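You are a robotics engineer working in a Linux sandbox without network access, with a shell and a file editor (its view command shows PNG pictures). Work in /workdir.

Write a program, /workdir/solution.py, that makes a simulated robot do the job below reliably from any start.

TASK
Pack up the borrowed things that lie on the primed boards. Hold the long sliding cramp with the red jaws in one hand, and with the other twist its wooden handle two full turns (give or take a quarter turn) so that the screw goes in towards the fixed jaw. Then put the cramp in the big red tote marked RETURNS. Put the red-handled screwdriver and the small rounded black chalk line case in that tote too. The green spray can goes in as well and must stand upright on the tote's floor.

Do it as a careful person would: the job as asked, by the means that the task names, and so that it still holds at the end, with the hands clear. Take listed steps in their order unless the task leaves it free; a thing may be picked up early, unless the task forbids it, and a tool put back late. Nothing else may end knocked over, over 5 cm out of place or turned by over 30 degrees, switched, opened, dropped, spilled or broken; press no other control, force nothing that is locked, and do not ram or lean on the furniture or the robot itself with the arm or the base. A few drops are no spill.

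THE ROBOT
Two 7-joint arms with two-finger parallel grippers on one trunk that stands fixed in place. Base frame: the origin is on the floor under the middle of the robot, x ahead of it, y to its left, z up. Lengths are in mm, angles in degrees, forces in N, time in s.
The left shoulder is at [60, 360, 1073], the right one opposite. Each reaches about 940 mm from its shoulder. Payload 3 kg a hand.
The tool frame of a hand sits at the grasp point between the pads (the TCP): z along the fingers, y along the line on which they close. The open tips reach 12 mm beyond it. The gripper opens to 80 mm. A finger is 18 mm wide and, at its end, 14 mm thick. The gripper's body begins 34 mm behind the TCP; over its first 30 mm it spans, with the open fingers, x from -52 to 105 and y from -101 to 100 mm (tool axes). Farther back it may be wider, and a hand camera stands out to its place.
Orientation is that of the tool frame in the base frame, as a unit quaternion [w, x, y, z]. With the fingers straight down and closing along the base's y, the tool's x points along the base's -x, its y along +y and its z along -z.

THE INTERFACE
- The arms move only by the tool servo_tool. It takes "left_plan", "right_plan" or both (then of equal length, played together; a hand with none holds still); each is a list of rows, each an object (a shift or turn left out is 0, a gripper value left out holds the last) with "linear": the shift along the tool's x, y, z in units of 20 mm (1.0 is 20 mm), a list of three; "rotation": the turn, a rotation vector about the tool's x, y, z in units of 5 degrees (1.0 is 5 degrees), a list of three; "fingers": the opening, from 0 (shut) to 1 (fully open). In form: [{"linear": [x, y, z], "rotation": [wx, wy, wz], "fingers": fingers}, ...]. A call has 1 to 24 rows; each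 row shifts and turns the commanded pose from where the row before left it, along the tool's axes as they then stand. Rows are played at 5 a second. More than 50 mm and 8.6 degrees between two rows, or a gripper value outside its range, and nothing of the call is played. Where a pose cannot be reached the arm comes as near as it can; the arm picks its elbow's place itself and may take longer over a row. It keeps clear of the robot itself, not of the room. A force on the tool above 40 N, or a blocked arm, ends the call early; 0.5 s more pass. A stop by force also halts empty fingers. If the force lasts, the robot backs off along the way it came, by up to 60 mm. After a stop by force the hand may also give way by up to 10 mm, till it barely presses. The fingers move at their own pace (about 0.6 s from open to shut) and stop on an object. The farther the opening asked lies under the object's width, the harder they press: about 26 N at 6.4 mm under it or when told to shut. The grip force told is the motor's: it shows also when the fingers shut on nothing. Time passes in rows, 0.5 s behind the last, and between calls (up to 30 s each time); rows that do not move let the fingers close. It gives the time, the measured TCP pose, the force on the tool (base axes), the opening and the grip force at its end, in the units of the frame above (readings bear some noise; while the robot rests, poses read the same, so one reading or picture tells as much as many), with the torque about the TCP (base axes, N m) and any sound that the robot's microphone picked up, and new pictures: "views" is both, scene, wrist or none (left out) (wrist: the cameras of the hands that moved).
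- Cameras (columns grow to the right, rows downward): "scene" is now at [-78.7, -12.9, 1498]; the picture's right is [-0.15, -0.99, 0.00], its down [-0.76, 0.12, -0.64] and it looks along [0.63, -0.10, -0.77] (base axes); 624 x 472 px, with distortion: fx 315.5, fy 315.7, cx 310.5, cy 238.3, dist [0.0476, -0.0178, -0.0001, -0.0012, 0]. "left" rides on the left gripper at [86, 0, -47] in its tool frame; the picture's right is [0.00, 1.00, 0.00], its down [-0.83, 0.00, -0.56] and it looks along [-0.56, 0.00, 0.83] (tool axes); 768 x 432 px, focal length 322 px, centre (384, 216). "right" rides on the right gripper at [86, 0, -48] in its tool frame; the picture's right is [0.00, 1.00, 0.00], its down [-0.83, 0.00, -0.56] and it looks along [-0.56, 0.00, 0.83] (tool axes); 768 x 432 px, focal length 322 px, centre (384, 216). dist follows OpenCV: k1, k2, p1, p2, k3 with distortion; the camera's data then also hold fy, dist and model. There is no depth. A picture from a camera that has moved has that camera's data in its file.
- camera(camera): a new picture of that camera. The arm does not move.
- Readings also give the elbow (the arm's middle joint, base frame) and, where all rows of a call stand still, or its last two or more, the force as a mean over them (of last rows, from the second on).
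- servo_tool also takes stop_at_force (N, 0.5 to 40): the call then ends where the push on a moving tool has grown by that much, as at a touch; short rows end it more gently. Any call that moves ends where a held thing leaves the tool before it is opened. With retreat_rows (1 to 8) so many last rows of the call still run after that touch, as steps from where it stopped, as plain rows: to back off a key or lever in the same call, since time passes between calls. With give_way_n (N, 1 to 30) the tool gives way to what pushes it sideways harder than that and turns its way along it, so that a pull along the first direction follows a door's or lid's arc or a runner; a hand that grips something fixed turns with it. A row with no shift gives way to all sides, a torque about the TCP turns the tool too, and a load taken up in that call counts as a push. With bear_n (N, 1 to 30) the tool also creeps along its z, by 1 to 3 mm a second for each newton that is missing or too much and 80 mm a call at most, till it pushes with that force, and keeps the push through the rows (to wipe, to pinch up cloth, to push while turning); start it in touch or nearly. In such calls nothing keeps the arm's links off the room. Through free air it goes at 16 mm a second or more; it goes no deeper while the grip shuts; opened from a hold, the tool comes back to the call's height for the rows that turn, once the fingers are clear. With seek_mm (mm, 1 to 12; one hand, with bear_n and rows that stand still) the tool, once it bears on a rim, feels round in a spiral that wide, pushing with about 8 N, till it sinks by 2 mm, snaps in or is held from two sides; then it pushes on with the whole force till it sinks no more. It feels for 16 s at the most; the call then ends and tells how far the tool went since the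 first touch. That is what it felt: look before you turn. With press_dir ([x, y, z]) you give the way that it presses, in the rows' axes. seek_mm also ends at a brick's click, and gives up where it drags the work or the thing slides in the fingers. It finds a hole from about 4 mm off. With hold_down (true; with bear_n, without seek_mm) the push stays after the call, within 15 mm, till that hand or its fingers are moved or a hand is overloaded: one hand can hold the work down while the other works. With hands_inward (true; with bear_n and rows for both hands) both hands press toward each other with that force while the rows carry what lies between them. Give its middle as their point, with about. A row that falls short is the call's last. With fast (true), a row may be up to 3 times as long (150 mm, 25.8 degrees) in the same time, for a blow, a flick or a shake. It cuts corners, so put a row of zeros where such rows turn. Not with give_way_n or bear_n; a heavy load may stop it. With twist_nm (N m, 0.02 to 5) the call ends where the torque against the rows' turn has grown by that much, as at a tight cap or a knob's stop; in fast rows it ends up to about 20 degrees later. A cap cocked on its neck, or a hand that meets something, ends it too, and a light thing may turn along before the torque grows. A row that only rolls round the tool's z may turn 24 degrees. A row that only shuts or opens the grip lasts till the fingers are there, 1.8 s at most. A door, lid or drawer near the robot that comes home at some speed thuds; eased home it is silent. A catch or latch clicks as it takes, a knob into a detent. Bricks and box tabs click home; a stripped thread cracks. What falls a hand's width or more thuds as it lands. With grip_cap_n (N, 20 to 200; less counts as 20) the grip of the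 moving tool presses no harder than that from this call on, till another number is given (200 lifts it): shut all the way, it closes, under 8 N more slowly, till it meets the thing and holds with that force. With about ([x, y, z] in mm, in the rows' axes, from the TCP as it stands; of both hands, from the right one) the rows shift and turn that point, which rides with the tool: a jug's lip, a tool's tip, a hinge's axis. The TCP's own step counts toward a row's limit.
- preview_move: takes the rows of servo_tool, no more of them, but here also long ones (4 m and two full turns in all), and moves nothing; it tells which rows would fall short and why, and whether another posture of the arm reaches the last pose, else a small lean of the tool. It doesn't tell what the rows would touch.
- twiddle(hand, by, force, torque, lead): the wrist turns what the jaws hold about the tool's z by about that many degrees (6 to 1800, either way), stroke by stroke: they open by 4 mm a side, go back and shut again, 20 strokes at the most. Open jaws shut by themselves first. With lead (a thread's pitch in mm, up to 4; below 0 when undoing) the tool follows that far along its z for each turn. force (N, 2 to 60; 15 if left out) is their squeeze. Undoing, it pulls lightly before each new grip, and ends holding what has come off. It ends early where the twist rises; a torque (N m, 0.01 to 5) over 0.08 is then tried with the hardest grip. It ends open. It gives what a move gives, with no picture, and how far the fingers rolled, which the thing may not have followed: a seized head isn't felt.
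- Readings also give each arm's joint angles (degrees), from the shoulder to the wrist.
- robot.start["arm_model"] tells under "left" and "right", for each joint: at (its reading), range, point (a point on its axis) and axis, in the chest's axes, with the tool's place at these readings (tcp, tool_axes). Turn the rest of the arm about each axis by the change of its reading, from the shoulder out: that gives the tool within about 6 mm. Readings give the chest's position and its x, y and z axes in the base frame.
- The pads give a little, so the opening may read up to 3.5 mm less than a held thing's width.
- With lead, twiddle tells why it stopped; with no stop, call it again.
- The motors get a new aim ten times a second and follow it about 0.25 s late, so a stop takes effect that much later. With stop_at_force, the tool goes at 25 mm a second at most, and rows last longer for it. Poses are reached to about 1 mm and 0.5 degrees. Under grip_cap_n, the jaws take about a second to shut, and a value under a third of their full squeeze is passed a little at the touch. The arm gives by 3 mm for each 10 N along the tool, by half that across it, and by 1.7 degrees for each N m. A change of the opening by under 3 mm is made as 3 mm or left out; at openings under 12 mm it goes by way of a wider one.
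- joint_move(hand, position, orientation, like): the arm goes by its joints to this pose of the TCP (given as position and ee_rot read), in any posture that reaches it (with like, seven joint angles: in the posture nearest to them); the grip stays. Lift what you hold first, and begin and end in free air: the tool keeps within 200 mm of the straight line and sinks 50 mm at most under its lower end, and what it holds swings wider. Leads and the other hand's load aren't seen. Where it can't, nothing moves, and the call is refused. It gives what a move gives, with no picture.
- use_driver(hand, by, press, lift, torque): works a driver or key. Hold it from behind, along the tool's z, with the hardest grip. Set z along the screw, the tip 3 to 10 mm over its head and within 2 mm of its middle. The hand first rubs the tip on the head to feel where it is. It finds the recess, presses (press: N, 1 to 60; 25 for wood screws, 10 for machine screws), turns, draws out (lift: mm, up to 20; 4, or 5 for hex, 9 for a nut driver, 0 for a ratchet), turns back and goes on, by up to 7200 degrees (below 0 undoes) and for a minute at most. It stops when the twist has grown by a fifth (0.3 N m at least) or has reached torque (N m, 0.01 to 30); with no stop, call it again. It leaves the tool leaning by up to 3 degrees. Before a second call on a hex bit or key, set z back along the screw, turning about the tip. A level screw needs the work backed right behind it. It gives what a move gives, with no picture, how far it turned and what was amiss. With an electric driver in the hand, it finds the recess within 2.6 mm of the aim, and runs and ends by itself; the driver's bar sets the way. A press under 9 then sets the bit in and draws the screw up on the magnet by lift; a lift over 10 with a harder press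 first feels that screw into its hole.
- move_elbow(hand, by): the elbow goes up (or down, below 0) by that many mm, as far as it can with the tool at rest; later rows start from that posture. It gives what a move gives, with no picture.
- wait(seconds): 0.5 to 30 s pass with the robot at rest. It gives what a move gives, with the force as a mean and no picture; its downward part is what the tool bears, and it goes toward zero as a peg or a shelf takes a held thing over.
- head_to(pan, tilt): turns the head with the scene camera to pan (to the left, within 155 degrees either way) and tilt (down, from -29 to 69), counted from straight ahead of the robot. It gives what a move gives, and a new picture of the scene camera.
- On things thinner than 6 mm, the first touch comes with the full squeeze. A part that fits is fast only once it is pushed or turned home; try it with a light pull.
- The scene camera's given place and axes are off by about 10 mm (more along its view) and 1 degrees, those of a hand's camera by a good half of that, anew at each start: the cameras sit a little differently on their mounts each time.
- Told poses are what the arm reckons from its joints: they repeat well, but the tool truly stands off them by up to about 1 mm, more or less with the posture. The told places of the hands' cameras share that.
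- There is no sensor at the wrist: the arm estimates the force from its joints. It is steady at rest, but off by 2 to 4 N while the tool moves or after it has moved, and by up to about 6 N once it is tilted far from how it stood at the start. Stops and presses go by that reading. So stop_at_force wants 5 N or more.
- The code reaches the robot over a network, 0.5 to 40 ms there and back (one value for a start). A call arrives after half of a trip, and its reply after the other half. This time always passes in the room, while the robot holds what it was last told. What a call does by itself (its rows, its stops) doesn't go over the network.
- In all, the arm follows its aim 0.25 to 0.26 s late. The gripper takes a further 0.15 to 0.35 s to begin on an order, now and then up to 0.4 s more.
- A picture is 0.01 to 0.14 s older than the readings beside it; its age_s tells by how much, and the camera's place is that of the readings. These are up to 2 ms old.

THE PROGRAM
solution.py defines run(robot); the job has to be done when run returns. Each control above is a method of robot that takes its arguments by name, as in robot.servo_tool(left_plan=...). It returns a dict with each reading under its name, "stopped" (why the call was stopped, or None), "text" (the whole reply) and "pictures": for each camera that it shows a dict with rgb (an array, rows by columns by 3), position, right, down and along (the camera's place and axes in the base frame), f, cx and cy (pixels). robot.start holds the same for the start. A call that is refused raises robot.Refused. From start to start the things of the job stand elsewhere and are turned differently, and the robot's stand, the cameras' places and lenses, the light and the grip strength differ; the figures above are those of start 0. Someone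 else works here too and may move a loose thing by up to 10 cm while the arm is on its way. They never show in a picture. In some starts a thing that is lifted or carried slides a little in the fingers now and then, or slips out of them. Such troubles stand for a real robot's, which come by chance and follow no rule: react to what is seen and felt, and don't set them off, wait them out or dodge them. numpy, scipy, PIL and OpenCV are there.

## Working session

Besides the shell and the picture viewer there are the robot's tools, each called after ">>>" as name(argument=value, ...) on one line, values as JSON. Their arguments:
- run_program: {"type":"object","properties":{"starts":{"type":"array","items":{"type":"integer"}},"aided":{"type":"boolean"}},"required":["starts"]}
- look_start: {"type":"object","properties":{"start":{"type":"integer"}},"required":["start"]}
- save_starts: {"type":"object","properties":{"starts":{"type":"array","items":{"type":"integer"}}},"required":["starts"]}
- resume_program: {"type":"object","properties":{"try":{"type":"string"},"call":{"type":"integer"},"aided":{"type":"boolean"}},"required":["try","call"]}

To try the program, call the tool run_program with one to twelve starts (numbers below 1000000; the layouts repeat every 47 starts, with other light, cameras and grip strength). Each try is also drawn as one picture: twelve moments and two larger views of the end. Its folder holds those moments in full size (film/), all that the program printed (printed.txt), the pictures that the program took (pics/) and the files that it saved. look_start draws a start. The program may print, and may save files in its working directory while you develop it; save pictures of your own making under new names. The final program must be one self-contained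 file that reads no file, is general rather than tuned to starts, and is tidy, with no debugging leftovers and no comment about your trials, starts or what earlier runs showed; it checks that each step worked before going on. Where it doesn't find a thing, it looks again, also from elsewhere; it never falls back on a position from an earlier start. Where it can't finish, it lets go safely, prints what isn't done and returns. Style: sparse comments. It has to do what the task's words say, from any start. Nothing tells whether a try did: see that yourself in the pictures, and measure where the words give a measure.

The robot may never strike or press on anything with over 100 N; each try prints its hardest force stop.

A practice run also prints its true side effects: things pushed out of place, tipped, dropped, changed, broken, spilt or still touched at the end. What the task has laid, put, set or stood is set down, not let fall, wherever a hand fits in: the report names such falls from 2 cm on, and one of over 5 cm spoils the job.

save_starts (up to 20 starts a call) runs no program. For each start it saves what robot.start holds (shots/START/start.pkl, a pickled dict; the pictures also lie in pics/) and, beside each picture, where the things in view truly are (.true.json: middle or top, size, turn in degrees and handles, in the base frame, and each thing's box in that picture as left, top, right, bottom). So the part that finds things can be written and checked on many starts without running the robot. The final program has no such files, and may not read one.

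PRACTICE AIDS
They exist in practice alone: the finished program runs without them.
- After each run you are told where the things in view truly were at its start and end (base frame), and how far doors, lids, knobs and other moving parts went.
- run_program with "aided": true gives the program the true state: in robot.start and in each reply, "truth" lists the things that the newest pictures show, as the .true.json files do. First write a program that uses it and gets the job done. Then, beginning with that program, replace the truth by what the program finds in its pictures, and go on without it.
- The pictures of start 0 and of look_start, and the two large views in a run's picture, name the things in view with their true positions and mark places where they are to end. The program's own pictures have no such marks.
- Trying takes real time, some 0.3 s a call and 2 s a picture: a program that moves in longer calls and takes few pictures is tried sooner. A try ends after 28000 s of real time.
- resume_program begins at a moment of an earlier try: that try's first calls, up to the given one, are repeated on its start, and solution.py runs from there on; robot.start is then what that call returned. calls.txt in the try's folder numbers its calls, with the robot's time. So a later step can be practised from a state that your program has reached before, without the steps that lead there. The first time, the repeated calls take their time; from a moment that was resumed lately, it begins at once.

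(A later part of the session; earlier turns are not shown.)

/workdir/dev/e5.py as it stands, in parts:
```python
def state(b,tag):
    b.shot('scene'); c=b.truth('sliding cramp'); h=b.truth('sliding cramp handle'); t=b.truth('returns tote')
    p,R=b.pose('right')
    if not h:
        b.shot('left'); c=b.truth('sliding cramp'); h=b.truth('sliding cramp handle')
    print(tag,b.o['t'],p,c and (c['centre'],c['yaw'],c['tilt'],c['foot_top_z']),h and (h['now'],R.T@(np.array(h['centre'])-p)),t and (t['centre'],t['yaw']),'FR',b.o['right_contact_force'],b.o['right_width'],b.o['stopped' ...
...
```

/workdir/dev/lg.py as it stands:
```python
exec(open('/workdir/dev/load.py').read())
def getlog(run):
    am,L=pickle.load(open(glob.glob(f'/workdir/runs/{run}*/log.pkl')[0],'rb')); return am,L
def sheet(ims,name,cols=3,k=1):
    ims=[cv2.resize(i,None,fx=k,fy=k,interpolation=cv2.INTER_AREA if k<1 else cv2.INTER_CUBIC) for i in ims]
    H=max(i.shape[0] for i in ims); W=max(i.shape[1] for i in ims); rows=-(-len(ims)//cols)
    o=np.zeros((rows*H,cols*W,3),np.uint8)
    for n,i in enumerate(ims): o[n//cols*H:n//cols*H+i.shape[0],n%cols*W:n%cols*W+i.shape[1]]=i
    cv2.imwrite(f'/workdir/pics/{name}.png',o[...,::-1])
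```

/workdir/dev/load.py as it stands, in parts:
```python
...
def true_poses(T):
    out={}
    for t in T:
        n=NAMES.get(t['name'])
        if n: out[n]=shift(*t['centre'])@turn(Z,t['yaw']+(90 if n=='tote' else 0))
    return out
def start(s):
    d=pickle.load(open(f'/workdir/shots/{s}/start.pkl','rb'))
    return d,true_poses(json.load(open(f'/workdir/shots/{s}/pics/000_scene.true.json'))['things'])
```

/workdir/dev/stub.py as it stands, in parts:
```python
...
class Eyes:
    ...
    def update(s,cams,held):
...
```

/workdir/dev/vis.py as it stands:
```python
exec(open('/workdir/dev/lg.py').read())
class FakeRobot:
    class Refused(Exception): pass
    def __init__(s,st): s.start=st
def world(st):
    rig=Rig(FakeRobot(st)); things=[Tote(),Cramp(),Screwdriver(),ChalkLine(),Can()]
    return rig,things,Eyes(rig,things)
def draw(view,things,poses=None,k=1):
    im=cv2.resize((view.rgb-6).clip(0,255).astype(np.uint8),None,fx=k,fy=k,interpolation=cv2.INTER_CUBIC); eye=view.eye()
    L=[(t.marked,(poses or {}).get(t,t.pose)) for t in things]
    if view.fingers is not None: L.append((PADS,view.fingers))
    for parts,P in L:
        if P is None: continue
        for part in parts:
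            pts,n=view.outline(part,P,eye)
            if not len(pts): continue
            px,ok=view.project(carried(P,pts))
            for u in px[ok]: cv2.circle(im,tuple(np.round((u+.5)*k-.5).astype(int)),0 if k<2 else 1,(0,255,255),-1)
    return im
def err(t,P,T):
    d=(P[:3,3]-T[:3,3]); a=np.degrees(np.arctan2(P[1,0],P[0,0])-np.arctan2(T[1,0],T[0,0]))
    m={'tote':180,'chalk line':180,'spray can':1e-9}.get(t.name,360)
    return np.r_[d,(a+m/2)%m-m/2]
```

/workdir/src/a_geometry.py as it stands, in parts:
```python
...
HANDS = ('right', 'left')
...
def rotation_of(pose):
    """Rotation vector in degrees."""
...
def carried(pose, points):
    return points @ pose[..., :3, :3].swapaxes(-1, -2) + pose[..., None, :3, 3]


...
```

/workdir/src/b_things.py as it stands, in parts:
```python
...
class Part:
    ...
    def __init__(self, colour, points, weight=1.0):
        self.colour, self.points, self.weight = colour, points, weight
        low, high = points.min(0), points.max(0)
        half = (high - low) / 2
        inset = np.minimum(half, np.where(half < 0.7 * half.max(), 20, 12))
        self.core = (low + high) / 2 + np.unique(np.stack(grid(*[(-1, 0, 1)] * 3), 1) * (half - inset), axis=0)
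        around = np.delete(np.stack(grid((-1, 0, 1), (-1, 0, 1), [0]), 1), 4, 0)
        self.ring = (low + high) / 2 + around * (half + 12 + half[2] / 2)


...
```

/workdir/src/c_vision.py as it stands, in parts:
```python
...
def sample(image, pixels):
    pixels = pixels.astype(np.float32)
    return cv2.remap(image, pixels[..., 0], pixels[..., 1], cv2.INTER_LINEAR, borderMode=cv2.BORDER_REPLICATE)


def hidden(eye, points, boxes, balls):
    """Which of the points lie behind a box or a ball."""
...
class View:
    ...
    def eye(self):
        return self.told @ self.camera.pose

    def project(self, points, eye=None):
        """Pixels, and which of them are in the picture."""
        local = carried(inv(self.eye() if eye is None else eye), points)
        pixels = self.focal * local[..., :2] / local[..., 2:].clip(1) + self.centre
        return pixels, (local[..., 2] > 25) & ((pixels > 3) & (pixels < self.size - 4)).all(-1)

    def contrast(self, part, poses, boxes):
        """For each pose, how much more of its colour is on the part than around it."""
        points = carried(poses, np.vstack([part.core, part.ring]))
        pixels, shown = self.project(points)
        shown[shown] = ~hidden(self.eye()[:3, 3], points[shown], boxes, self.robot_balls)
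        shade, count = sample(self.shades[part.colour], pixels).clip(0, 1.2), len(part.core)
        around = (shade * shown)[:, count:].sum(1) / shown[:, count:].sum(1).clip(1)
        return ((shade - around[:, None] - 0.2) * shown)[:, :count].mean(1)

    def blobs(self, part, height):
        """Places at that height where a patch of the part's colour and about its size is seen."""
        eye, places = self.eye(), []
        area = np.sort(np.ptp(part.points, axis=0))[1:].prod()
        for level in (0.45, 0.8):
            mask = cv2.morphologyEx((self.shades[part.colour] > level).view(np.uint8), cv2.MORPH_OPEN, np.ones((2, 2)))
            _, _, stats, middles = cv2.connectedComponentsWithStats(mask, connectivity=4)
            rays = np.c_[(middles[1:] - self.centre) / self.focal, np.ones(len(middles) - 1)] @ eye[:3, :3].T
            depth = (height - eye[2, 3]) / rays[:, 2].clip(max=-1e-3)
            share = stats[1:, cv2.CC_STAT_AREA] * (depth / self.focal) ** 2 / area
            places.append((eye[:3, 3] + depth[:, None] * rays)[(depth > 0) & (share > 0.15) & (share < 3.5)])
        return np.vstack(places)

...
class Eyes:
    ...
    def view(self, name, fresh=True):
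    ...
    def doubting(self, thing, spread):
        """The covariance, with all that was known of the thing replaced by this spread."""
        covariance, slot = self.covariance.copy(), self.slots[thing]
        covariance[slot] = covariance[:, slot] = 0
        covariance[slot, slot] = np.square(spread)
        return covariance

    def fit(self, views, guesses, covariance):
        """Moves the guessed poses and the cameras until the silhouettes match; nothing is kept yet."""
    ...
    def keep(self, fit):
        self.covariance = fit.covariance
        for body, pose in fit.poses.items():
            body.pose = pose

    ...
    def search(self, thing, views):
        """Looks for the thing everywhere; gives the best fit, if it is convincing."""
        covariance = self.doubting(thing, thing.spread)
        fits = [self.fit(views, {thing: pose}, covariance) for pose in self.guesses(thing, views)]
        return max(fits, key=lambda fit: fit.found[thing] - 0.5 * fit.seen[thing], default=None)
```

>>> run_program(starts=[5,9,12,19,20,22,27,28,29,33,40,44], aided=true)

```text
start 5: the program ran to its end; ended at 51 s after 40 calls; force stops 0; side effects: none; picture: runs/016_start5/film.png
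truly, at the start (base frame, mm): sliding cramp middle [400.0, 171.0, 821.0], turned -90.0 degrees; sliding cramp handle middle [372.0, 41.0, 826.0], turned to 0.0 degrees (shut 0.0, open 2880.0); returns tote middle [680.0, -210.0, 912.0], turned -90.0 degrees; screwdriver middle [539.0, 225.0, 824.0], turned 108.0 degrees; black chalk line middle [902.0, 113.0, 834.0], turned 3.0 degrees; primer spray can middle [925.0, 187.0, 902.0], turned -170.0 degrees; tote top [680.0, -210.0, 816.0], turned -90.0 degrees
truly, at the end (base frame, mm): sliding cramp middle [400.0, 171.0, 821.0], turned -90.0 degrees; sliding cramp handle middle [372.0, 41.0, 826.0], turned to 0.0 degrees (shut 0.0, open 2880.0); returns tote middle [680.0, -210.0, 912.0], turned -90.0 degrees; screwdriver middle [539.0, 225.0, 824.0], turned 108.0 degrees; black chalk line middle [902.0, 113.0, 834.0], turned 3.0 degrees; primer spray can middle [925.0, 187.0, 902.0], turned -170.0 degrees; tote top [680.0, -210.0, 816.0], turned -90.0 degrees; primed board middle [872.0, 170.0, 797.0], turned -90.0 degrees; primed board middle [835.0, 110.0, 768.0], turned -90.0 degrees; pine bearer middle [640.0, 310.0, 727.0], turned -90.0 degrees; primed board middle [860.0, 525.0, 784.0], turned -90.0 degrees; pine bearer middle [1170.0, 180.0, 727.0], turned -90.0 degrees
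truly, parts that move: sliding cramp handle turns from 0 (shut) to 2880 (open) degrees: 0 at the start, 0 to 0 on the way, 0 at the end; sliding cramp jaw slides from 0 (shut) to 205 (open) mm: -0 at the start, -0 to -0 on the way, -0 at the end; sliding cramp pad slides from 0 (shut) to 16 (open) mm: 0 at the start, 0 to 0 on the way, 0 at the end
20.6
50.6

start 9: the program ran to its end; ended at 54 s after 40 calls; force stops 0; side effects: none; picture: runs/016_start9/film.png
truly, at the start (base frame, mm): sliding cramp middle [400.0, 171.0, 821.0], turned -90.0 degrees; sliding cramp handle middle [372.0, 41.0, 826.0], turned to 0.0 degrees (shut 0.0, open 2880.0); returns tote middle [680.0, -210.0, 912.0], turned -90.0 degrees; screwdriver middle [659.0, 239.0, 824.0], turned 67.0 degrees; black chalk line middle [833.0, 66.0, 834.0], turned -154.0 degrees; primer spray can middle [758.0, 207.0, 902.0], turned 79.0 degrees; tote top [680.0, -210.0, 816.0], turned -90.0 degrees
truly, at the end (base frame, mm): sliding cramp middle [400.0, 171.0, 821.0], turned -90.0 degrees; sliding cramp handle middle [372.0, 41.0, 826.0], turned to 0.0 degrees (shut 0.0, open 2880.0); returns tote middle [680.0, -210.0, 912.0], turned -90.0 degrees; screwdriver middle [659.0, 239.0, 824.0], turned 67.0 degrees; black chalk line middle [833.0, 66.0, 834.0], turned -154.0 degrees; primer spray can middle [758.0, 207.0, 902.0], turned 79.0 degrees; tote top [680.0, -210.0, 816.0], turned -90.0 degrees; primed board middle [872.0, 170.0, 797.0], turned -90.0 degrees; primed board middle [835.0, 110.0, 768.0], turned -90.0 degrees; pine bearer middle [640.0, 310.0, 727.0], turned -90.0 degrees; primed board middle [860.0, 525.0, 784.0], turned -90.0 degrees; sliding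 cramp jaw middle [400.0, 111.0, 823.0], slid to -0.0 (shut 0.0, open 205.0)
truly, parts that move: sliding cramp handle turns from 0 (shut) to 2880 (open) degrees: 0 at the start, 0 to 0 on the way, 0 at the end; sliding cramp jaw slides from 0 (shut) to 205 (open) mm: -0 at the start, -0 to -0 on the way, -0 at the end; sliding cramp pad slides from 0 (shut) to 16 (open) mm: 0 at the start, 0 to 0 on the way, 0 at the end
18.0
54.3

start 12: the program ran to its end; ended at 40 s after 30 calls; force stops 0; side effects: none; picture: runs/016_start12/film.png
truly, at the start (base frame, mm): sliding cramp middle [400.0, 121.0, 821.0], turned -90.0 degrees; sliding cramp handle middle [372.0, -10.0, 826.0], turned to 0.0 degrees (shut 0.0, open 2880.0); returns tote middle [680.0, -260.0, 912.0], turned -90.0 degrees; screwdriver middle [581.0, 74.0, 824.0], turned -51.0 degrees; black chalk line middle [736.0, 221.0, 834.0], turned 139.0 degrees; primer spray can middle [990.0, 180.0, 902.0], turned 60.0 degrees; tote top [680.0, -260.0, 816.0], turned -90.0 degrees
truly, at the end (base frame, mm): sliding cramp middle [400.0, 121.0, 821.0], turned -90.0 degrees; sliding cramp handle middle [372.0, -10.0, 826.0], turned to 0.0 degrees (shut 0.0, open 2880.0); returns tote middle [680.0, -260.0, 912.0], turned -90.0 degrees; screwdriver middle [581.0, 74.0, 824.0], turned -51.0 degrees; black chalk line middle [736.0, 221.0, 834.0], turned 139.0 degrees; primer spray can middle [990.0, 180.0, 902.0], turned 60.0 degrees; tote top [680.0, -260.0, 816.0], turned -90.0 degrees; primed board middle [873.0, 120.0, 797.0], turned -90.0 degrees; pine bearer middle [640.0, 260.0, 727.0], turned -90.0 degrees; primed board middle [835.0, 60.0, 768.0], turned -90.0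 degrees; primed board middle [860.0, 475.0, 784.0], turned -90.0 degrees; primed board middle [858.0, 517.0, 763.0], turned -90.0 degrees; sliding cramp jaw middle [400.0, 60.0, 823.0], slid to -0.0 (shut 0.0, open 205.0); sliding cramp pad middle [372.0, 74.0, 823.0], slid to 0.0 (shut 0.0, open 16.0)
truly, parts that move: sliding cramp handle turns from 0 (shut) to 2880 (open) degrees: 0 at the start, 0 to 0 on the way, 0 at the end; sliding cramp jaw slides from 0 (shut) to 205 (open) mm: -0 at the start, -0 to -0 on the way, -0 at the end; sliding cramp pad slides from 0 (shut) to 16 (open) mm: 0 at the start, 0 to 0 on the way, 0 at the end
18.9
39.5

start 19: the program ran to its end; ended at 58 s after 41 calls; force stops 0; side effects: none; picture: runs/016_start19/film.png
truly, at the start (base frame, mm): sliding cramp middle [379.0, 118.0, 821.0], turned -102.0 degrees; sliding cramp handle middle [324.0, -4.0, 826.0], turned to 0.0 degrees (shut 0.0, open 2880.0); returns tote middle [680.0, -260.0, 912.0], turned -90.0 degrees; screwdriver middle [555.0, 83.0, 824.0], turned -90.0 degrees; black chalk line middle [826.0, 145.0, 834.0], turned -155.0 degrees; primer spray can middle [611.0, 120.0, 902.0], turned -81.0 degrees; tote top [680.0, -260.0, 816.0], turned -90.0 degrees
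truly, at the end (base frame, mm): sliding cramp middle [379.0, 118.0, 821.0], turned -102.0 degrees; sliding cramp handle middle [324.0, -4.0, 826.0], turned to 0.0 degrees (shut 0.0, open 2880.0); returns tote middle [680.0, -260.0, 912.0], turned -90.0 degrees; screwdriver middle [555.0, 83.0, 824.0], turned -90.0 degrees; black chalk line middle [826.0, 145.0, 834.0], turned -155.0 degrees; primer spray can middle [611.0, 120.0, 902.0], turned -81.0 degrees; tote top [680.0, -260.0, 816.0], turned -90.0 degrees; sliding cramp jaw middle [366.0, 59.0, 823.0], slid to -0.0 (shut 0.0, open 205.0); sliding cramp pad middle [342.0, 78.0, 823.0], slid to 0.0 (shut 0.0, open 16.0); pine bearer middle [640.0, 260.0, 727.0], turned -90.0 degrees; primed board middle [873.0, 120.0, 797.0], turned -90.0 degrees; primed board middle [835.0, 60.0, 768.0], turned -90.0 degrees
truly, parts that move: sliding cramp handle turns from 0 (shut) to 2880 (open) degrees: 0 at the start, 0 to 0 on the way, 0 at the end; sliding cramp jaw slides from 0 (shut) to 205 (open) mm: -0 at the start, -0 to -0 on the way, -0 at the end; sliding cramp pad slides from 0 (shut) to 16 (open) mm: 0 at the start, 0 to 0 on the way, 0 at the end
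22.9
57.9

start 20: the program ran to its end; ended at 45 s after 34 calls; force stops 0; side effects: none; picture: runs/016_start20/film.png
truly, at the start (base frame, mm): sliding cramp middle [400.0, 121.0, 821.0], turned -90.0 degrees; sliding cramp handle middle [372.0, -10.0, 826.0], turned to 0.0 degrees (shut 0.0, open 2880.0); returns tote middle [680.0, -260.0, 912.0], turned -90.0 degrees; screwdriver middle [647.0, 153.0, 824.0], turned 152.0 degrees; black chalk line middle [904.0, 63.0, 834.0], turned 84.0 degrees; primer spray can middle [990.0, 30.0, 902.0], turned -141.0 degrees; tote top [680.0, -260.0, 816.0], turned -90.0 degrees
truly, at the end (base frame, mm): sliding cramp middle [400.0, 121.0, 821.0], turned -90.0 degrees; sliding cramp handle middle [372.0, -10.0, 826.0], turned to 0.0 degrees (shut 0.0, open 2880.0); returns tote middle [680.0, -260.0, 912.0], turned -90.0 degrees; screwdriver middle [647.0, 153.0, 824.0], turned 152.0 degrees; black chalk line middle [904.0, 63.0, 834.0], turned 84.0 degrees; primer spray can middle [990.0, 30.0, 902.0], turned -141.0 degrees; tote top [680.0, -260.0, 816.0], turned -90.0 degrees; primed board middle [873.0, 120.0, 797.0], turned -90.0 degrees; primed board middle [835.0, 60.0, 768.0], turned -90.0 degrees; pine bearer middle [640.0, 260.0, 727.0], turned -90.0 degrees; primed board middle [860.0, -250.0, 797.0], turned -90.0 degrees; primed board middle [870.0, -255.0, 768.0], turned -90.0 degrees; pine bearer middle [1170.0, 130.0, 727.0], turned -90.0 degrees; primed board middle [860.0, 475.0, 784.0], turned -90.0 degrees; black work stand middle [1054.0, 100.0, 350.0], turned -90.0 degrees
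truly, parts that move: sliding cramp handle turns from 0 (shut) to 2880 (open) degrees: 0 at the start, 0 to 0 on the way, 0 at the end; sliding cramp pad slides from 0 (shut) to 16 (open) mm: 0 at the start, 0 to 0 on the way, 0 at the end; sliding cramp jaw slides from 0 (shut) to 205 (open) mm: -0 at the start, -0 to -0 on the way, -0 at the end
20.7
45.4

start 22: the program ran to its end; ended at 60 s after 42 calls; force stops 0; side effects: none; picture: runs/016_start22/film.png
truly, at the start (base frame, mm): sliding cramp middle [400.0, 171.0, 821.0], turned -90.0 degrees; sliding cramp handle middle [372.0, 40.0, 826.0], turned to 0.0 degrees (shut 0.0, open 2880.0); returns tote middle [680.0, -210.0, 912.0], turned -90.0 degrees; screwdriver middle [619.0, 274.0, 824.0], turned -31.0 degrees; black chalk line middle [629.0, 83.0, 834.0], turned 162.0 degrees; primer spray can middle [896.0, 164.0, 902.0], turned -106.0 degrees; tote top [680.0, -210.0, 816.0], turned -90.0 degrees
truly, at the end (base frame, mm): sliding cramp middle [400.0, 171.0, 821.0], turned -90.0 degrees; sliding cramp handle middle [372.0, 40.0, 826.0], turned to 0.0 degrees (shut 0.0, open 2880.0); returns tote middle [680.0, -210.0, 912.0], turned -90.0 degrees; screwdriver middle [619.0, 274.0, 824.0], turned -31.0 degrees; black chalk line middle [629.0, 83.0, 834.0], turned 162.0 degrees; primer spray can middle [896.0, 164.0, 902.0], turned -106.0 degrees; tote top [680.0, -210.0, 816.0], turned -90.0 degrees; primed board middle [873.0, 170.0, 797.0], turned -90.0 degrees; primed board middle [835.0, 110.0, 768.0], turned -90.0 degrees; pine bearer middle [640.0, 310.0, 727.0], turned -90.0 degrees; primed board middle [860.0, 525.0, 784.0], turned -90.0 degrees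; pine bearer middle [1170.0, 180.0, 727.0], turned -90.0 degrees
truly, parts that move: sliding cramp handle turns from 0 (shut) to 2880 (open) degrees: 0 at the start, 0 to 0 on the way, 0 at the end; sliding cramp jaw slides from 0 (shut) to 205 (open) mm: -0 at the start, -0 to -0 on the way, -0 at the end; sliding cramp pad slides from 0 (shut) to 16 (open) mm: 0 at the start, 0 to 0 on the way, 0 at the end
19.7
60.3

start 27: the program ran to its end; ended at 61 s after 44 calls; force stops 0; side effects: none; picture: runs/016_start27/film.png
truly, at the start (base frame, mm): sliding cramp middle [366.0, -124.0, 823.0], turned -56.0 degrees; sliding cramp handle middle [415.0, -248.0, 823.0], turned to 0.0 degrees (shut 0.0, open 2880.0); returns tote middle [680.0, -510.0, 912.0], turned -90.0 degrees; screwdriver middle [561.0, -123.0, 825.0], turned -88.0 degrees; black chalk line middle [637.0, -120.0, 834.0], turned 135.0 degrees; primer spray can middle [966.0, -222.0, 902.0], turned -150.0 degrees; tote top [680.0, -510.0, 816.0], turned -90.0 degrees
truly, at the end (base frame, mm): sliding cramp middle [366.0, -124.0, 823.0], turned -56.0 degrees; sliding cramp handle middle [415.0, -248.0, 823.0], turned to 0.0 degrees (shut 0.0, open 2880.0); returns tote middle [680.0, -510.0, 912.0], turned -90.0 degrees; screwdriver middle [561.0, -123.0, 825.0], turned -88.0 degrees; black chalk line middle [637.0, -120.0, 834.0], turned 135.0 degrees; primer spray can middle [966.0, -222.0, 902.0], turned -150.0 degrees; primed board middle [872.0, -130.0, 797.0], turned -90.0 degrees; primed board middle [835.0, -190.0, 768.0], turned -90.0 degrees; primed board middle [860.0, -500.0, 797.0], turned -90.0 degrees; primed board middle [870.0, -505.0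, 768.0], turned -90.0 degrees; pine bearer middle [1170.0, -120.0, 727.0], turned -90.0 degrees
truly, parts that move: sliding cramp handle turns from 0 (shut) to 2880 (open) degrees: 0 at the start, 0 to 0 on the way, 0 at the end; sliding cramp jaw slides from 0 (shut) to 205 (open) mm: 0 at the start, 0 to 0 on the way, 0 at the end; sliding cramp pad slides from 0 (shut) to 16 (open) mm: 0 at the start, 0 to 0 on the way, 0 at the end
25.1
60.7

start 28: the program ran to its end; ended at 29 s after 26 calls; force stops 0; side effects: none; picture: runs/016_start28/film.png
truly, at the start (base frame, mm): sliding cramp middle [400.0, 371.0, 821.0], turned -90.0 degrees; sliding cramp handle middle [372.0, 240.0, 826.0], turned to 0.0 degrees (shut 0.0, open 2880.0); returns tote middle [680.0, -10.0, 912.0], turned -90.0 degrees; screwdriver middle [607.0, 420.0, 825.0], turned 14.0 degrees; black chalk line middle [627.0, 336.0, 834.0], turned -11.0 degrees; primer spray can middle [950.0, 270.0, 902.0], turned 31.0 degrees; tote top [680.0, -10.0, 816.0], turned -90.0 degrees; sliding cramp pad middle [372.0, 324.0, 823.0], slid to 0.0 (shut 0.0, open 16.0); sliding cramp jaw middle [400.0, 310.0, 823.0], slid to -0.0 (shut 0.0, open 205.0)
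truly, at the end (base frame, mm): sliding cramp middle [400.0, 371.0, 821.0], turned -90.0 degrees; sliding cramp handle middle [372.0, 240.0, 826.0], turned to 0.0 degrees (shut 0.0, open 2880.0); returns tote middle [680.0, -10.0, 912.0], turned -90.0 degrees; screwdriver middle [607.0, 420.0, 825.0], turned 14.0 degrees; black chalk line middle [627.0, 336.0, 834.0], turned -11.0 degrees; primer spray can middle [950.0, 270.0, 902.0], turned 31.0 degrees; primed board middle [873.0, 370.0, 797.0], turned -90.0 degrees; primed board middle [835.0, 310.0, 768.0], turned -90.0 degrees; primed board middle [860.0, 0.0, 797.0], turned -90.0 degrees; primed board middle [870.0, -5.0, 768.0], turned -90.0 degrees; pine bearer middle [1170.0, 380.0, 727.0], turned -90.0 degrees
truly, parts that move: sliding cramp handle turns from 0 (shut) to 2880 (open) degrees: 0 at the start, 0 to 0 on the way, 0 at the end; sliding cramp pad slides from 0 (shut) to 16 (open) mm: 0 at the start, 0 to 0 on the way, 0 at the end; sliding cramp jaw slides from 0 (shut) to 205 (open) mm: -0 at the start, -0 to -0 on the way, -0 at the end
no view right 80
17.3
28.5

start 29: the program ran to its end; ended at 53 s after 37 calls; force stops 0; side effects: none; picture: runs/016_start29/film.png
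truly, at the start (base frame, mm): sliding cramp middle [450.0, 171.0, 821.0], turned -90.0 degrees; sliding cramp handle middle [422.0, 40.0, 826.0], turned to 0.0 degrees (shut 0.0, open 2880.0); returns tote middle [730.0, -210.0, 912.0], turned -90.0 degrees; screwdriver middle [599.0, 160.0, 824.0], turned -60.0 degrees; black chalk line middle [941.0, 196.0, 834.0], turned -102.0 degrees; primer spray can middle [725.0, 154.0, 902.0], turned 53.0 degrees; tote top [730.0, -210.0, 816.0], turned -90.0 degrees; sliding cramp jaw middle [450.0, 110.0, 823.0], slid to -0.0 (shut 0.0, open 205.0); sliding cramp pad middle [422.0, 124.0, 823.0], slid to 0.0 (shut 0.0, open 16.0)
truly, at the end (base frame, mm): sliding cramp middle [450.0, 171.0, 821.0], turned -90.0 degrees; sliding cramp handle middle [422.0, 40.0, 826.0], turned to 0.0 degrees (shut 0.0, open 2880.0); returns tote middle [730.0, -210.0, 912.0], turned -90.0 degrees; screwdriver middle [599.0, 160.0, 824.0], turned -60.0 degrees; black chalk line middle [941.0, 196.0, 834.0], turned -102.0 degrees; primer spray can middle [725.0, 154.0, 902.0], turned 53.0 degrees; tote top [730.0, -210.0, 816.0], turned -90.0 degrees; primed board middle [923.0, 170.0, 797.0], turned -90.0 degrees; primed board middle [885.0, 110.0, 768.0], turned -90.0 degrees; sliding cramp jaw middle [450.0, 110.0, 823.0], slid to -0.0 (shut 0.0, open 205.0); pine bearer middle [690.0, 310.0, 727.0], turned -90.0 degrees; sliding cramp pad middle [422.0, 124.0, 823.0], slid to 0.0 (shut 0.0, open 16.0)
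truly, parts that move: sliding cramp handle turns from 0 (shut) to 2880 (open) degrees: 0 at the start, 0 to 0 on the way, 0 at the end; sliding cramp jaw slides from 0 (shut) to 205 (open) mm: -0 at the start, -0 to -0 on the way, -0 at the end; sliding cramp pad slides from 0 (shut) to 16 (open) mm: 0 at the start, 0 to 0 on the way, 0 at the end
20.4
53.4

start 33: the program ran to its end; ended at 58 s after 41 calls; force stops 0; side effects: none; picture: runs/016_start33/film.png
truly, at the start (base frame, mm): sliding cramp middle [438.0, 44.0, 823.0], turned 8.0 degrees; sliding cramp handle middle [571.0, 35.0, 823.0], turned to 0.0 degrees (shut 0.0, open 2880.0); returns tote middle [680.0, -260.0, 912.0], turned -90.0 degrees; screwdriver middle [622.0, 198.0, 825.0], turned 177.0 degrees; black chalk line middle [826.0, 134.0, 834.0], turned -6.0 degrees; primer spray can middle [719.0, 27.0, 902.0], turned 150.0 degrees; tote top [680.0, -260.0, 816.0], turned -90.0 degrees
truly, at the end (base frame, mm): sliding cramp middle [438.0, 44.0, 823.0], turned 8.0 degrees; sliding cramp handle middle [571.0, 35.0, 823.0], turned to 0.0 degrees (shut 0.0, open 2880.0); returns tote middle [680.0, -260.0, 912.0], turned -90.0 degrees; screwdriver middle [622.0, 198.0, 825.0], turned 177.0 degrees; black chalk line middle [826.0, 134.0, 834.0], turned -6.0 degrees; primer spray can middle [719.0, 27.0, 902.0], turned 150.0 degrees; tote top [680.0, -260.0, 816.0], turned -90.0 degrees; primed board middle [835.0, 60.0, 768.0], turned -90.0 degrees; primed board middle [873.0, 120.0, 797.0], turned -90.0 degrees; sliding cramp jaw middle [497.0, 52.0, 823.0], slid to 0.0 (shut 0.0, open 205.0); sliding cramp pad middle [488.0, 23.0, 823.0], slid to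 0.0 (shut 0.0, open 16.0); primed board middle [860.0, -250.0, 797.0], turned -90.0 degrees; pine bearer middle [640.0, 260.0, 727.0], turned -90.0 degrees; primed board middle [870.0, -255.0, 768.0], turned -90.0 degrees
truly, parts that move: sliding cramp handle turns from 0 (shut) to 2880 (open) degrees: 0 at the start, 0 to 0 on the way, 0 at the end; sliding cramp jaw slides from 0 (shut) to 205 (open) mm: 0 at the start, 0 to 0 on the way, 0 at the end; sliding cramp pad slides from 0 (shut) to 16 (open) mm: 0 at the start, 0 to 0 on the way, 0 at the end
22.1
58.1

start 40: the program ran to its end; ended at 47 s after 36 calls; force stops 0; side effects: none; picture: runs/016_start40/film.png
truly, at the start (base frame, mm): sliding cramp middle [450.0, 171.0, 821.0], turned -90.0 degrees; sliding cramp handle middle [422.0, 41.0, 826.0], turned to 0.0 degrees (shut 0.0, open 2880.0); returns tote middle [730.0, -210.0, 912.0], turned -90.0 degrees; screwdriver middle [590.0, 203.0, 824.0], turned -109.0 degrees; black chalk line middle [739.0, 128.0, 834.0], turned -4.0 degrees; primer spray can middle [900.0, 167.0, 902.0], turned 112.0 degrees; tote top [730.0, -210.0, 816.0], turned -90.0 degrees
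truly, at the end (base frame, mm): sliding cramp middle [450.0, 171.0, 821.0], turned -90.0 degrees; sliding cramp handle middle [422.0, 41.0, 826.0], turned to 0.0 degrees (shut 0.0, open 2880.0); returns tote middle [730.0, -210.0, 912.0], turned -90.0 degrees; screwdriver middle [590.0, 203.0, 824.0], turned -109.0 degrees; black chalk line middle [739.0, 128.0, 834.0], turned -4.0 degrees; primer spray can middle [900.0, 167.0, 902.0], turned 112.0 degrees; tote top [730.0, -210.0, 816.0], turned -90.0 degrees; primed board middle [922.0, 170.0, 797.0], turned -90.0 degrees; primed board middle [885.0, 110.0, 768.0], turned -90.0 degrees; pine bearer middle [690.0, 310.0, 727.0], turned -90.0 degrees; primed board middle [910.0, -200.0, 797.0], turned -90.0 degrees
truly, parts that move: sliding cramp handle turns from 0 (shut) to 2880 (open) degrees: 0 at the start, 0 to 0 on the way, 0 at the end; sliding cramp jaw slides from 0 (shut) to 205 (open) mm: -0 at the start, -0 to -0 on the way, -0 at the end; sliding cramp pad slides from 0 (shut) to 16 (open) mm: 0 at the start, 0 to 0 on the way, 0 at the end
20.4
46.7

start 44: the program ran to its end; ended at 47 s after 35 calls; force stops 0; side effects: none; picture: runs/016_start44/film.png
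truly, at the start (base frame, mm): sliding cramp middle [377.0, 129.0, 821.0], turned -64.0 degrees; sliding cramp handle middle [409.0, -1.0, 826.0], turned to 0.0 degrees (shut 0.0, open 2880.0); returns tote middle [730.0, -260.0, 912.0], turned -90.0 degrees; screwdriver middle [587.0, 157.0, 824.0], turned -71.0 degrees; black chalk line middle [756.0, 81.0, 834.0], turned 139.0 degrees; primer spray can middle [910.0, 225.0, 902.0], turned -80.0 degrees; tote top [730.0, -260.0, 816.0], turned -90.0 degrees
truly, at the end (base frame, mm): sliding cramp middle [377.0, 129.0, 821.0], turned -64.0 degrees; sliding cramp handle middle [409.0, -1.0, 826.0], turned to 0.0 degrees (shut 0.0, open 2880.0); returns tote middle [730.0, -260.0, 912.0], turned -90.0 degrees; screwdriver middle [587.0, 157.0, 824.0], turned -71.0 degrees; black chalk line middle [756.0, 81.0, 834.0], turned 139.0 degrees; primer spray can middle [910.0, 225.0, 902.0], turned -80.0 degrees; tote top [730.0, -260.0, 816.0], turned -90.0 degrees; primed board middle [923.0, 120.0, 797.0], turned -90.0 degrees; primed board middle [885.0, 60.0, 768.0], turned -90.0 degrees; pine bearer middle [690.0, 260.0, 727.0], turned -90.0 degrees; primed board middle [910.0, 475.0, 784.0], turned -90.0 degrees; primed board middle [908.0, 517.0, 763.0], turned -90.0 degrees
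truly, parts that move: sliding cramp handle turns from 0 (shut) to 2880 (open) degrees: 0 at the start, 0 to 0 on the way, 0 at the end; sliding cramp jaw slides from 0 (shut) to 205 (open) mm: -0 at the start, -0 to -0 on the way, -0 at the end; sliding cramp pad slides from 0 (shut) to 16 (open) mm: 0 at the start, 0 to 0 on the way, 0 at the end
19.2
47.4
```

```bash
cd /workdir; python3 - <<'E'
s=open('/workdir/src/b_things.py').read()
s=s.replace("self.ring = (low + high) / 2 + around * (half + 12 + half[2] / 2)","self.ring = (low + high) / 2 + around * (half + 12 + half[2] / 2) if half.min() < 50 else np.empty((0, 3))")
open('/workdir/src/b_things.py','w').write(s)
s=open('/workdir/src/c_vision.py').read()
s=s.replace("pixels).clip(0, 1.2), len","pixels).clip(0, 1.2 if len(part.ring) else 0.8), len")
open('/workdir/src/c_vision.py','w').write(s)
E
cat >> dev/vis.py <<'E'
def truth_of(st):
    T=st['truth']; T=T['things'] if isinstance(T,dict) else T
    return true_poses(T)
def runs(pat): return [(r.split('/')[-1],int(r.split('start')[-1])) for r in sorted(glob.glob(f'/workdir/runs/{pat}*'))]
def getlog(run): return pickle.load(open(f'/workdir/runs/{run}/log.pkl','rb')) if 'start' in run else pickle.load(open(glob.glob(f'/workdir/runs/{run}*/log.pkl')[0],'rb'))
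def fmt(e): return '['+' '.join(f'{v:.1f}' for v in e)+']'
E
cat > dev/v8.py <<'E'
exec(open('/workdir/dev/vis.py').read())
for run,s in runs('016')[int(sys.argv[1])::2]:
    am,L=getlog(run); d,T=start(s); rig,things,eyes=world(d); views=[]; t0=time.time(); C0=eyes.covariance.copy()
    for l in L:
        if l['tag'] in('','survey'): rig.state.update(l['state']); views.append(eyes.view(l['cam'],False)); T.update(truth_of(l['state']))
    for t in things:
        f=eyes.search(t,views)
        if f and f.found[t]>.5*f.seen[t]: eyes.keep(f)
    eyes.covariance=C0
    for t in things: eyes.covariance=eyes.doubting(t,t.spread)
    f=eyes.fit(views,{t:t.pose for t in things if t.pose is not None},eyes.covariance); eyes.keep(f)
    print(s,*[f'{fmt(err(t,t.pose,T[t.name]))} {f.found[t]/f.seen[t]:.2f}' if t.pose is not None else 'NONE' for t in things],round(time.time()-t0))
    o='   pre'
    for l in L:
        if l['tag'].startswith('pre') and l['cam']!='scene':
            rig.state.update(l['state']); v=eyes.view(l['cam'],False); t=next(t for t in things if t.name==l['tag'][4:])
            if t.pose is None: continue
            C=eyes.covariance.copy(); sl=eyes.slots[t]; C[sl,sl]+=np.square([2,2,.3,.2,.2,1])
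            f=eyes.fit([v],{t:t.pose},C); eyes.keep(f); o+=f' {t.name[:5]} {fmt(err(t,t.pose,truth_of(l["state"])[t.name]))} {f.seen[t]:.1f} {f.found[t]/max(f.seen[t],.01):.2f}'
    print(o)
E
(python3 dev/v8.py 1 > /tmp/o1 &  python3 dev/v8.py 0; wait; cat /tmp/o1)
```

```text
12 [-1.2 0.5 1.4 -0.1] 0.85 [0.5 0.7 1.4 0.0] 0.82 [0.7 0.1 1.0 0.5] 0.80 [-0.9 -0.5 2.6 0.2] 0.98 [-1.9 -0.3 2.8 -0.0] 0.94 22
   pre cramp [0.8 1.7 1.3 0.1] 1.0 0.66 screw [0.8 1.6 0.9 0.4] 1.3 0.79 chalk [-0.7 -0.1 2.3 0.2] 1.0 0.76
20 [-1.1 -0.1 -2.0 -0.1] 0.87 [-0.7 0.1 -2.9 -0.1] 0.79 [0.6 0.6 -4.0 -0.3] 0.82 [1.1 -0.9 -4.5 -0.0] 1.00 [0.6 -1.5 -3.5 -0.0] 0.92 46
   pre cramp [-1.1 0.0 -2.8 0.2] 0.8 0.81 screw [1.3 0.0 -4.0 -0.5] 1.4 0.70 chalk [-0.3 -0.8 -3.9 -0.1] 1.0 0.97
27 [2.1 -1.6 -1.5 0.2] 0.89 [-1.0 -2.4 -2.8 -0.0] 0.84 [-0.7 -1.3 -3.2 0.3] 0.82 [0.5 -1.1 -4.0 0.0] 1.00 [3.5 0.1 -4.4 -0.0] 0.83 55
   pre cramp [1.0 -0.5 -2.8 -0.4] 1.9 0.71 screw [-0.3 -0.4 -3.1 0.3] 1.4 0.77 chalk [2.5 -2.4 -3.8 0.0] 1.0 0.78 spray [3.3 0.1 -3.7 0.0] 1.0 0.63
29 [-0.2 -1.1 0.5 -0.1] 0.88 [0.4 -1.0 -0.6 -0.1] 0.84 [0.2 -1.4 -0.5 -0.3] 0.89 [0.7 -1.3 -0.3 -0.0] 1.00 [0.3 -0.7 0.4 -0.0] 0.87 51
   pre cramp [0.3 1.3 -0.8 0.2] 1.8 0.80 screw [-0.9 -0.1 -0.5 -0.2] 1.3 0.77 chalk [-0.4 -1.7 -0.4 0.2] 1.0 1.00 spray [0.2 -0.6 0.4 -0.0] 1.0 0.71
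40 [0.2 -0.5 -1.5 -0.2] 0.90 [0.2 0.0 -1.8 0.0] 0.86 [0.4 0.9 -2.0 -0.4] 0.93 [1.0 -0.0 -2.9 0.1] 1.00 [1.7 -0.2 -2.3 0.0] 0.90 58
   pre cramp [-0.3 0.5 -1.9 0.1] 1.5 0.72 screw [-0.3 1.2 -2.1 -0.4] 2.0 0.69 chalk [3.4 0.3 -2.7 0.3] 1.0 0.83 spray [0.5 0.0 -2.2 -0.0] 1.0 0.54
5 [-1.0 -0.9 -0.1 0.1] 0.84 [-0.9 -0.4 0.6 0.1] 0.82 [-1.5 -0.2 0.2 -0.5] 0.87 [-1.5 -0.6 -0.2 -0.6] 1.00 [-1.3 -0.5 0.3 -0.0] 0.89 48
   pre cramp [-0.5 0.3 0.4 -0.1] 0.8 0.74 screw [-1.1 0.8 0.2 -0.4] 2.0 0.84 chalk [-0.7 -0.5 -0.4 -0.5] 1.0 1.00 spray [-0.0 -0.6 0.5 0.0] 1.0 0.93
19 [0.6 1.3 -1.3 0.0] 0.87 [-0.2 0.1 -1.3 -0.1] 0.84 [-0.4 0.7 -1.5 0.0] 0.89 [0.6 1.0 -1.6 0.3] 1.00 [-1.5 -1.0 0.3 -0.0] 0.86 22
   pre cramp [0.3 0.2 -1.3 -0.1] 1.1 0.76 screw [-0.5 0.7 -1.4 -0.2] 1.3 0.91 chalk [0.9 1.0 -1.7 0.4] 1.0 0.97 spray [-2.5 0.1 0.5 -0.0] 1.0 0.67
22 [1.7 0.5 -0.2 0.0] 0.88 [1.3 -0.6 -1.6 0.1] 0.80 [1.5 0.6 -0.4 0.0] 0.84 [1.7 0.1 -1.1 0.3] 0.97 [1.3 0.5 0.3 -0.0] 0.84 48
   pre cramp [0.0 -2.6 -1.2 0.2] 1.4 0.68 screw [1.0 -0.0 -0.2 0.1] 1.8 0.81 chalk [-0.8 -0.8 -1.0 0.6] 1.0 0.84 spray [0.2 -0.1 0.1 -0.0] 1.0 0.82
28 [-0.9 0.6 -0.6 -0.2] 0.96 [0.9 1.2 -0.3 -0.2] 0.85 [0.5 0.8 -0.1 -0.5] 0.82 [0.7 0.8 0.4 -0.2] 1.00 [0.1 -0.3 0.3 0.0] 0.86 50
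   pre cramp [0.5 0.5 -0.3 -0.3] 0.9 0.63 screw [1.0 -0.1 0.1 -0.7] 1.7 0.89 chalk [2.0 -0.2 0.1 -0.3] 1.0 1.00 spray [0.9 -0.3 0.7 -0.0] 1.0 0.94
33 [-0.2 -0.1 0.3 -0.2] 0.91 [0.3 -0.2 -1.5 0.1] 0.86 [0.5 -0.6 -0.6 -0.2] 0.84 [0.6 -1.0 0.4 -0.4] 1.00 [-0.5 -0.7 0.6 0.0] 0.83 60
   pre cramp [-0.0 -0.1 -1.6 -0.0] 1.8 0.72 screw [0.4 0.1 -0.6 -0.2] 1.3 0.86 chalk [1.5 -0.4 0.2 -0.3] 1.0 0.86 spray [0.3 -0.1 0.7 -0.0] 1.0 0.62
44 [0.1 0.3 -0.4 0.0] 0.89 [-0.8 -0.3 -1.8 0.2] 0.83 [0.0 0.9 -2.2 -0.3] 0.77 [0.6 0.3 -1.5 0.2] 0.99 [1.6 0.9 -1.7 0.0] 0.81 46
   pre cramp [-0.1 0.2 -1.7 0.4] 1.0 0.79 screw [-0.5 1.4 -2.1 -0.3] 1.3 0.73 chalk [1.2 -0.9 -1.5 0.0] 1.0 0.89 spray [0.7 0.6 -1.6 0.0] 1.0 0.68
9 [0.2 -0.5 -0.1 0.1] 0.85 [0.5 -1.2 -1.6 0.1] 0.79 [0.4 -1.0 -1.3 0.2] 0.86 [-0.1 -0.7 -0.6 -0.1] 1.00 [0.4 -0.3 -0.9 -0.0] 0.82 55
   pre cramp [0.2 1.0 -1.6 -0.2] 0.9 0.75 screw [0.9 -1.1 -1.5 0.2] 2.0 0.80 chalk [-1.4 -0.1 -0.6 -0.0] 1.0 0.92 spray [-0.7 -0.8 -0.5 0.0] 1.0 0.70
```

```bash
cd /workdir; python3 - <<'E'
s=open('/workdir/src/c_vision.py').read()
a=s.index("        points = carried(poses, np.vstack([part.core"); b=s.index("    def blobs")
s=s[:a]+'''        points, count = carried(poses, np.vstack([part.core, part.ring])), len(part.core)
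        pixels, shown = self.project(points)
        shade = sample(self.shades[part.colour], pixels).clip(0, 1.2 if len(part.ring) else 0.8)
        around = (shade * shown)[:, count:].sum(1) / shown[:, count:].sum(1).clip(1)
        contrast = ((shade - around[:, None] - 0.2) * shown)[:, :count].mean(1)
        return contrast * ~hidden(self.eye()[:3, 3], points[:, count // 2], boxes, self.robot_balls)

'''+s[b:]
open('/workdir/src/c_vision.py','w').write(s)
E
cat > dev/v9.py <<'E'
exec(open('/workdir/dev/vis.py').read())
import cProfile,pstats
if len(sys.argv)>1:
    run,s=runs('016')[3]; am,L=getlog(run); d,T=start(s); rig,things,eyes=world(d); views=[]
    for l in L:
        if l['tag'] in('','survey'): rig.state.update(l['state']); views.append(eyes.view(l['cam'],False))
    cProfile.run('for t in things: eyes.keep(eyes.search(t,views))','/tmp/p'); pstats.Stats('/tmp/p').sort_stats('cumtime').print_stats(18); sys.exit()
P0=PADS
for run,s in runs('016'):
    am,L=getlog(run); d,T=start(s); out=[]
    for scale in (1,):
      for PADS in ([],P0):
        rig,things,eyes=world(d); views=[]
        for l in L:
            if l['cam']!='scene': rig.state.update(l['state']); views.append(eyes.view(l['cam'],False)); T.update(truth_of(l['state']))
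        for t in things: t.pose=T[t.name]; eyes.covariance=eyes.doubting(t,[.4,.4,.3,.1,1.5 if t.name=='cramp' else .1,.3])
        C=eyes.covariance
        for k in range(2): eyes.keep(eyes.fit(views,{t:t.pose for t in things} if not PADS else {},C))
        tcp={h:(inv(next(v for v in views if v.camera.name==h).told)@next(v for v in views if v.camera.name==h).fingers) for h in HANDS}
        out.append({h:(inv(eyes.cameras[h].pose)@tcp[h])[:3,3] for h in HANDS})
        if not PADS: rot={h:rotation_of(eyes.cameras[h].pose)*10 for h in HANDS}
    print(s,*[f'{h} {fmt(out[0][h]-tcp[h][:3,3])} rot {fmt(rot[h])} pads-things {fmt(out[1][h]-out[0][h])}' for h in HANDS])
E
export OMP_NUM_THREADS=1 OPENBLAS_NUM_THREADS=1; python3 dev/v9.py p | cut -c1-150 | tail -24;  python3 dev/v9.py
```

```text
   Ordered by: cumulative time
   List reduced from 216 to 18 due to restriction <18>

   ncalls  tottime  percall  cumtime  percall filename:lineno(function)
        1    0.000    0.000   19.944   19.944 {built-in method builtins.exec}
        1    0.000    0.000   19.944   19.944 <string>:1(<module>)
        5    0.003    0.001   19.943    3.989 /workdir/src/c_vision.py:262(search)
       17    0.861    0.051   13.728    0.808 /workdir/src/c_vision.py:183(fit)
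     2610    0.826    0.000   11.535    0.004 /workdir/src/c_vision.py:125(edges)
        5    0.061    0.012    6.212    1.242 /workdir/src/c_vision.py:230(guesses)
      196    0.170    0.001    4.445    0.023 /workdir/src/c_vision.py:69(contrast)
     1502    2.353    0.002    3.513    0.002 /workdir/src/c_vision.py:13(hidden)
     2610    0.801    0.000    2.948    0.001 /workdir/src/c_vision.py:91(outline)
     2364    1.231    0.001    2.913    0.001 /workdir/src/c_vision.py:108(steps)
     5416    0.868    0.000    2.327    0.000 /workdir/src/c_vision.py:63(project)
    58137    1.619    0.000    1.619    0.000 {method 'reduce' of 'numpy.ufunc' objects}
    17309    1.407    0.000    1.451    0.000 /workdir/src/a_geometry.py:60(carried)
     4759    0.055    0.000    1.172    0.000 /workdir/src/c_vision.py:8(sample)
     4759    0.990    0.000    0.990    0.000 {remap}


12 right [-2.1 -1.9 -9.8] rot [5.6 -3.1 -0.7] pads-things [0.9 -0.7 -0.6] left [-8.2 -3.0 -2.1] rot [-4.0 3.3 3.2] pads-things [1.2 -1.0 -1.8]
19 right [1.3 -2.8 0.5] rot [-3.2 4.9 3.6] pads-things [0.1 0.3 -0.8] left [1.7 1.3 -2.2] rot [0.9 -2.6 -3.6] pads-things [0.3 -0.6 -0.8]
20 right [1.3 -3.3 -11.4] rot [-3.8 3.8 6.5] pads-things [0.0 0.1 -2.5] left [2.1 3.6 -4.2] rot [-2.9 0.2 -0.5] pads-things [-0.5 -0.7 -1.3]
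22 right [2.0 1.6 -2.0] rot [3.9 1.7 1.2] pads-things [-1.1 0.6 -0.1] left [-5.6 -4.3 -2.1] rot [7.7 2.6 -0.2] pads-things [0.7 0.7 -0.9]
27 right [0.8 -0.8 13.1] rot [1.2 1.6 4.7] pads-things [-0.5 0.3 -0.6] left [-1.8 -3.8 1.7] rot [0.1 -0.5 -3.6] pads-things [0.1 -0.2 -1.5]
28 right [-2.0 -1.9 2.2] rot [-0.3 3.3 3.1] pads-things [1.7 -0.9 0.7] left [-2.7 0.0 -8.7] rot [-2.6 2.1 -0.5] pads-things [0.0 -0.1 -0.4]
29 right [-0.6 3.5 -3.0] rot [-5.8 1.1 -8.3] pads-things [0.1 -1.9 -1.5] left [-3.6 -0.3 2.7] rot [-5.0 -4.0 2.9] pads-things [0.2 -0.5 -1.0]
33 right [1.5 0.8 2.9] rot [1.6 -3.9 0.6] pads-things [0.2 -0.3 -0.4] left [4.0 -7.9 -5.4] rot [-6.5 -4.4 -2.7] pads-things [-0.3 0.2 -0.3]
40 right [0.1 1.0 -15.3] rot [2.2 2.6 -6.1] pads-things [-0.5 -0.6 -1.5] left [-2.5 -0.5 7.6] rot [-6.1 0.8 -0.4] pads-things [-0.2 -0.6 -1.6]
44 right [-2.8 -0.6 -7.0] rot [1.5 4.7 0.3] pads-things [0.1 0.0 -0.9] left [3.7 4.6 6.8] rot [-1.5 -0.8 -3.7] pads-things [0.0 -0.6 -0.7]
5 right [-5.4 0.6 -1.5] rot [-1.6 -3.8 3.3] pads-things [1.2 -1.8 -1.6] left [-2.3 0.9 6.4] rot [1.1 -0.5 -0.5] pads-things [0.1 0.1 -1.2]
9 right [2.5 -3.7 0.1] rot [1.1 -6.4 0.7] pads-things [-0.4 0.8 -1.4] left [-7.9 -4.9 0.9] rot [-0.6 4.0 3.1] pads-things [0.4 0.2 -0.6]
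```

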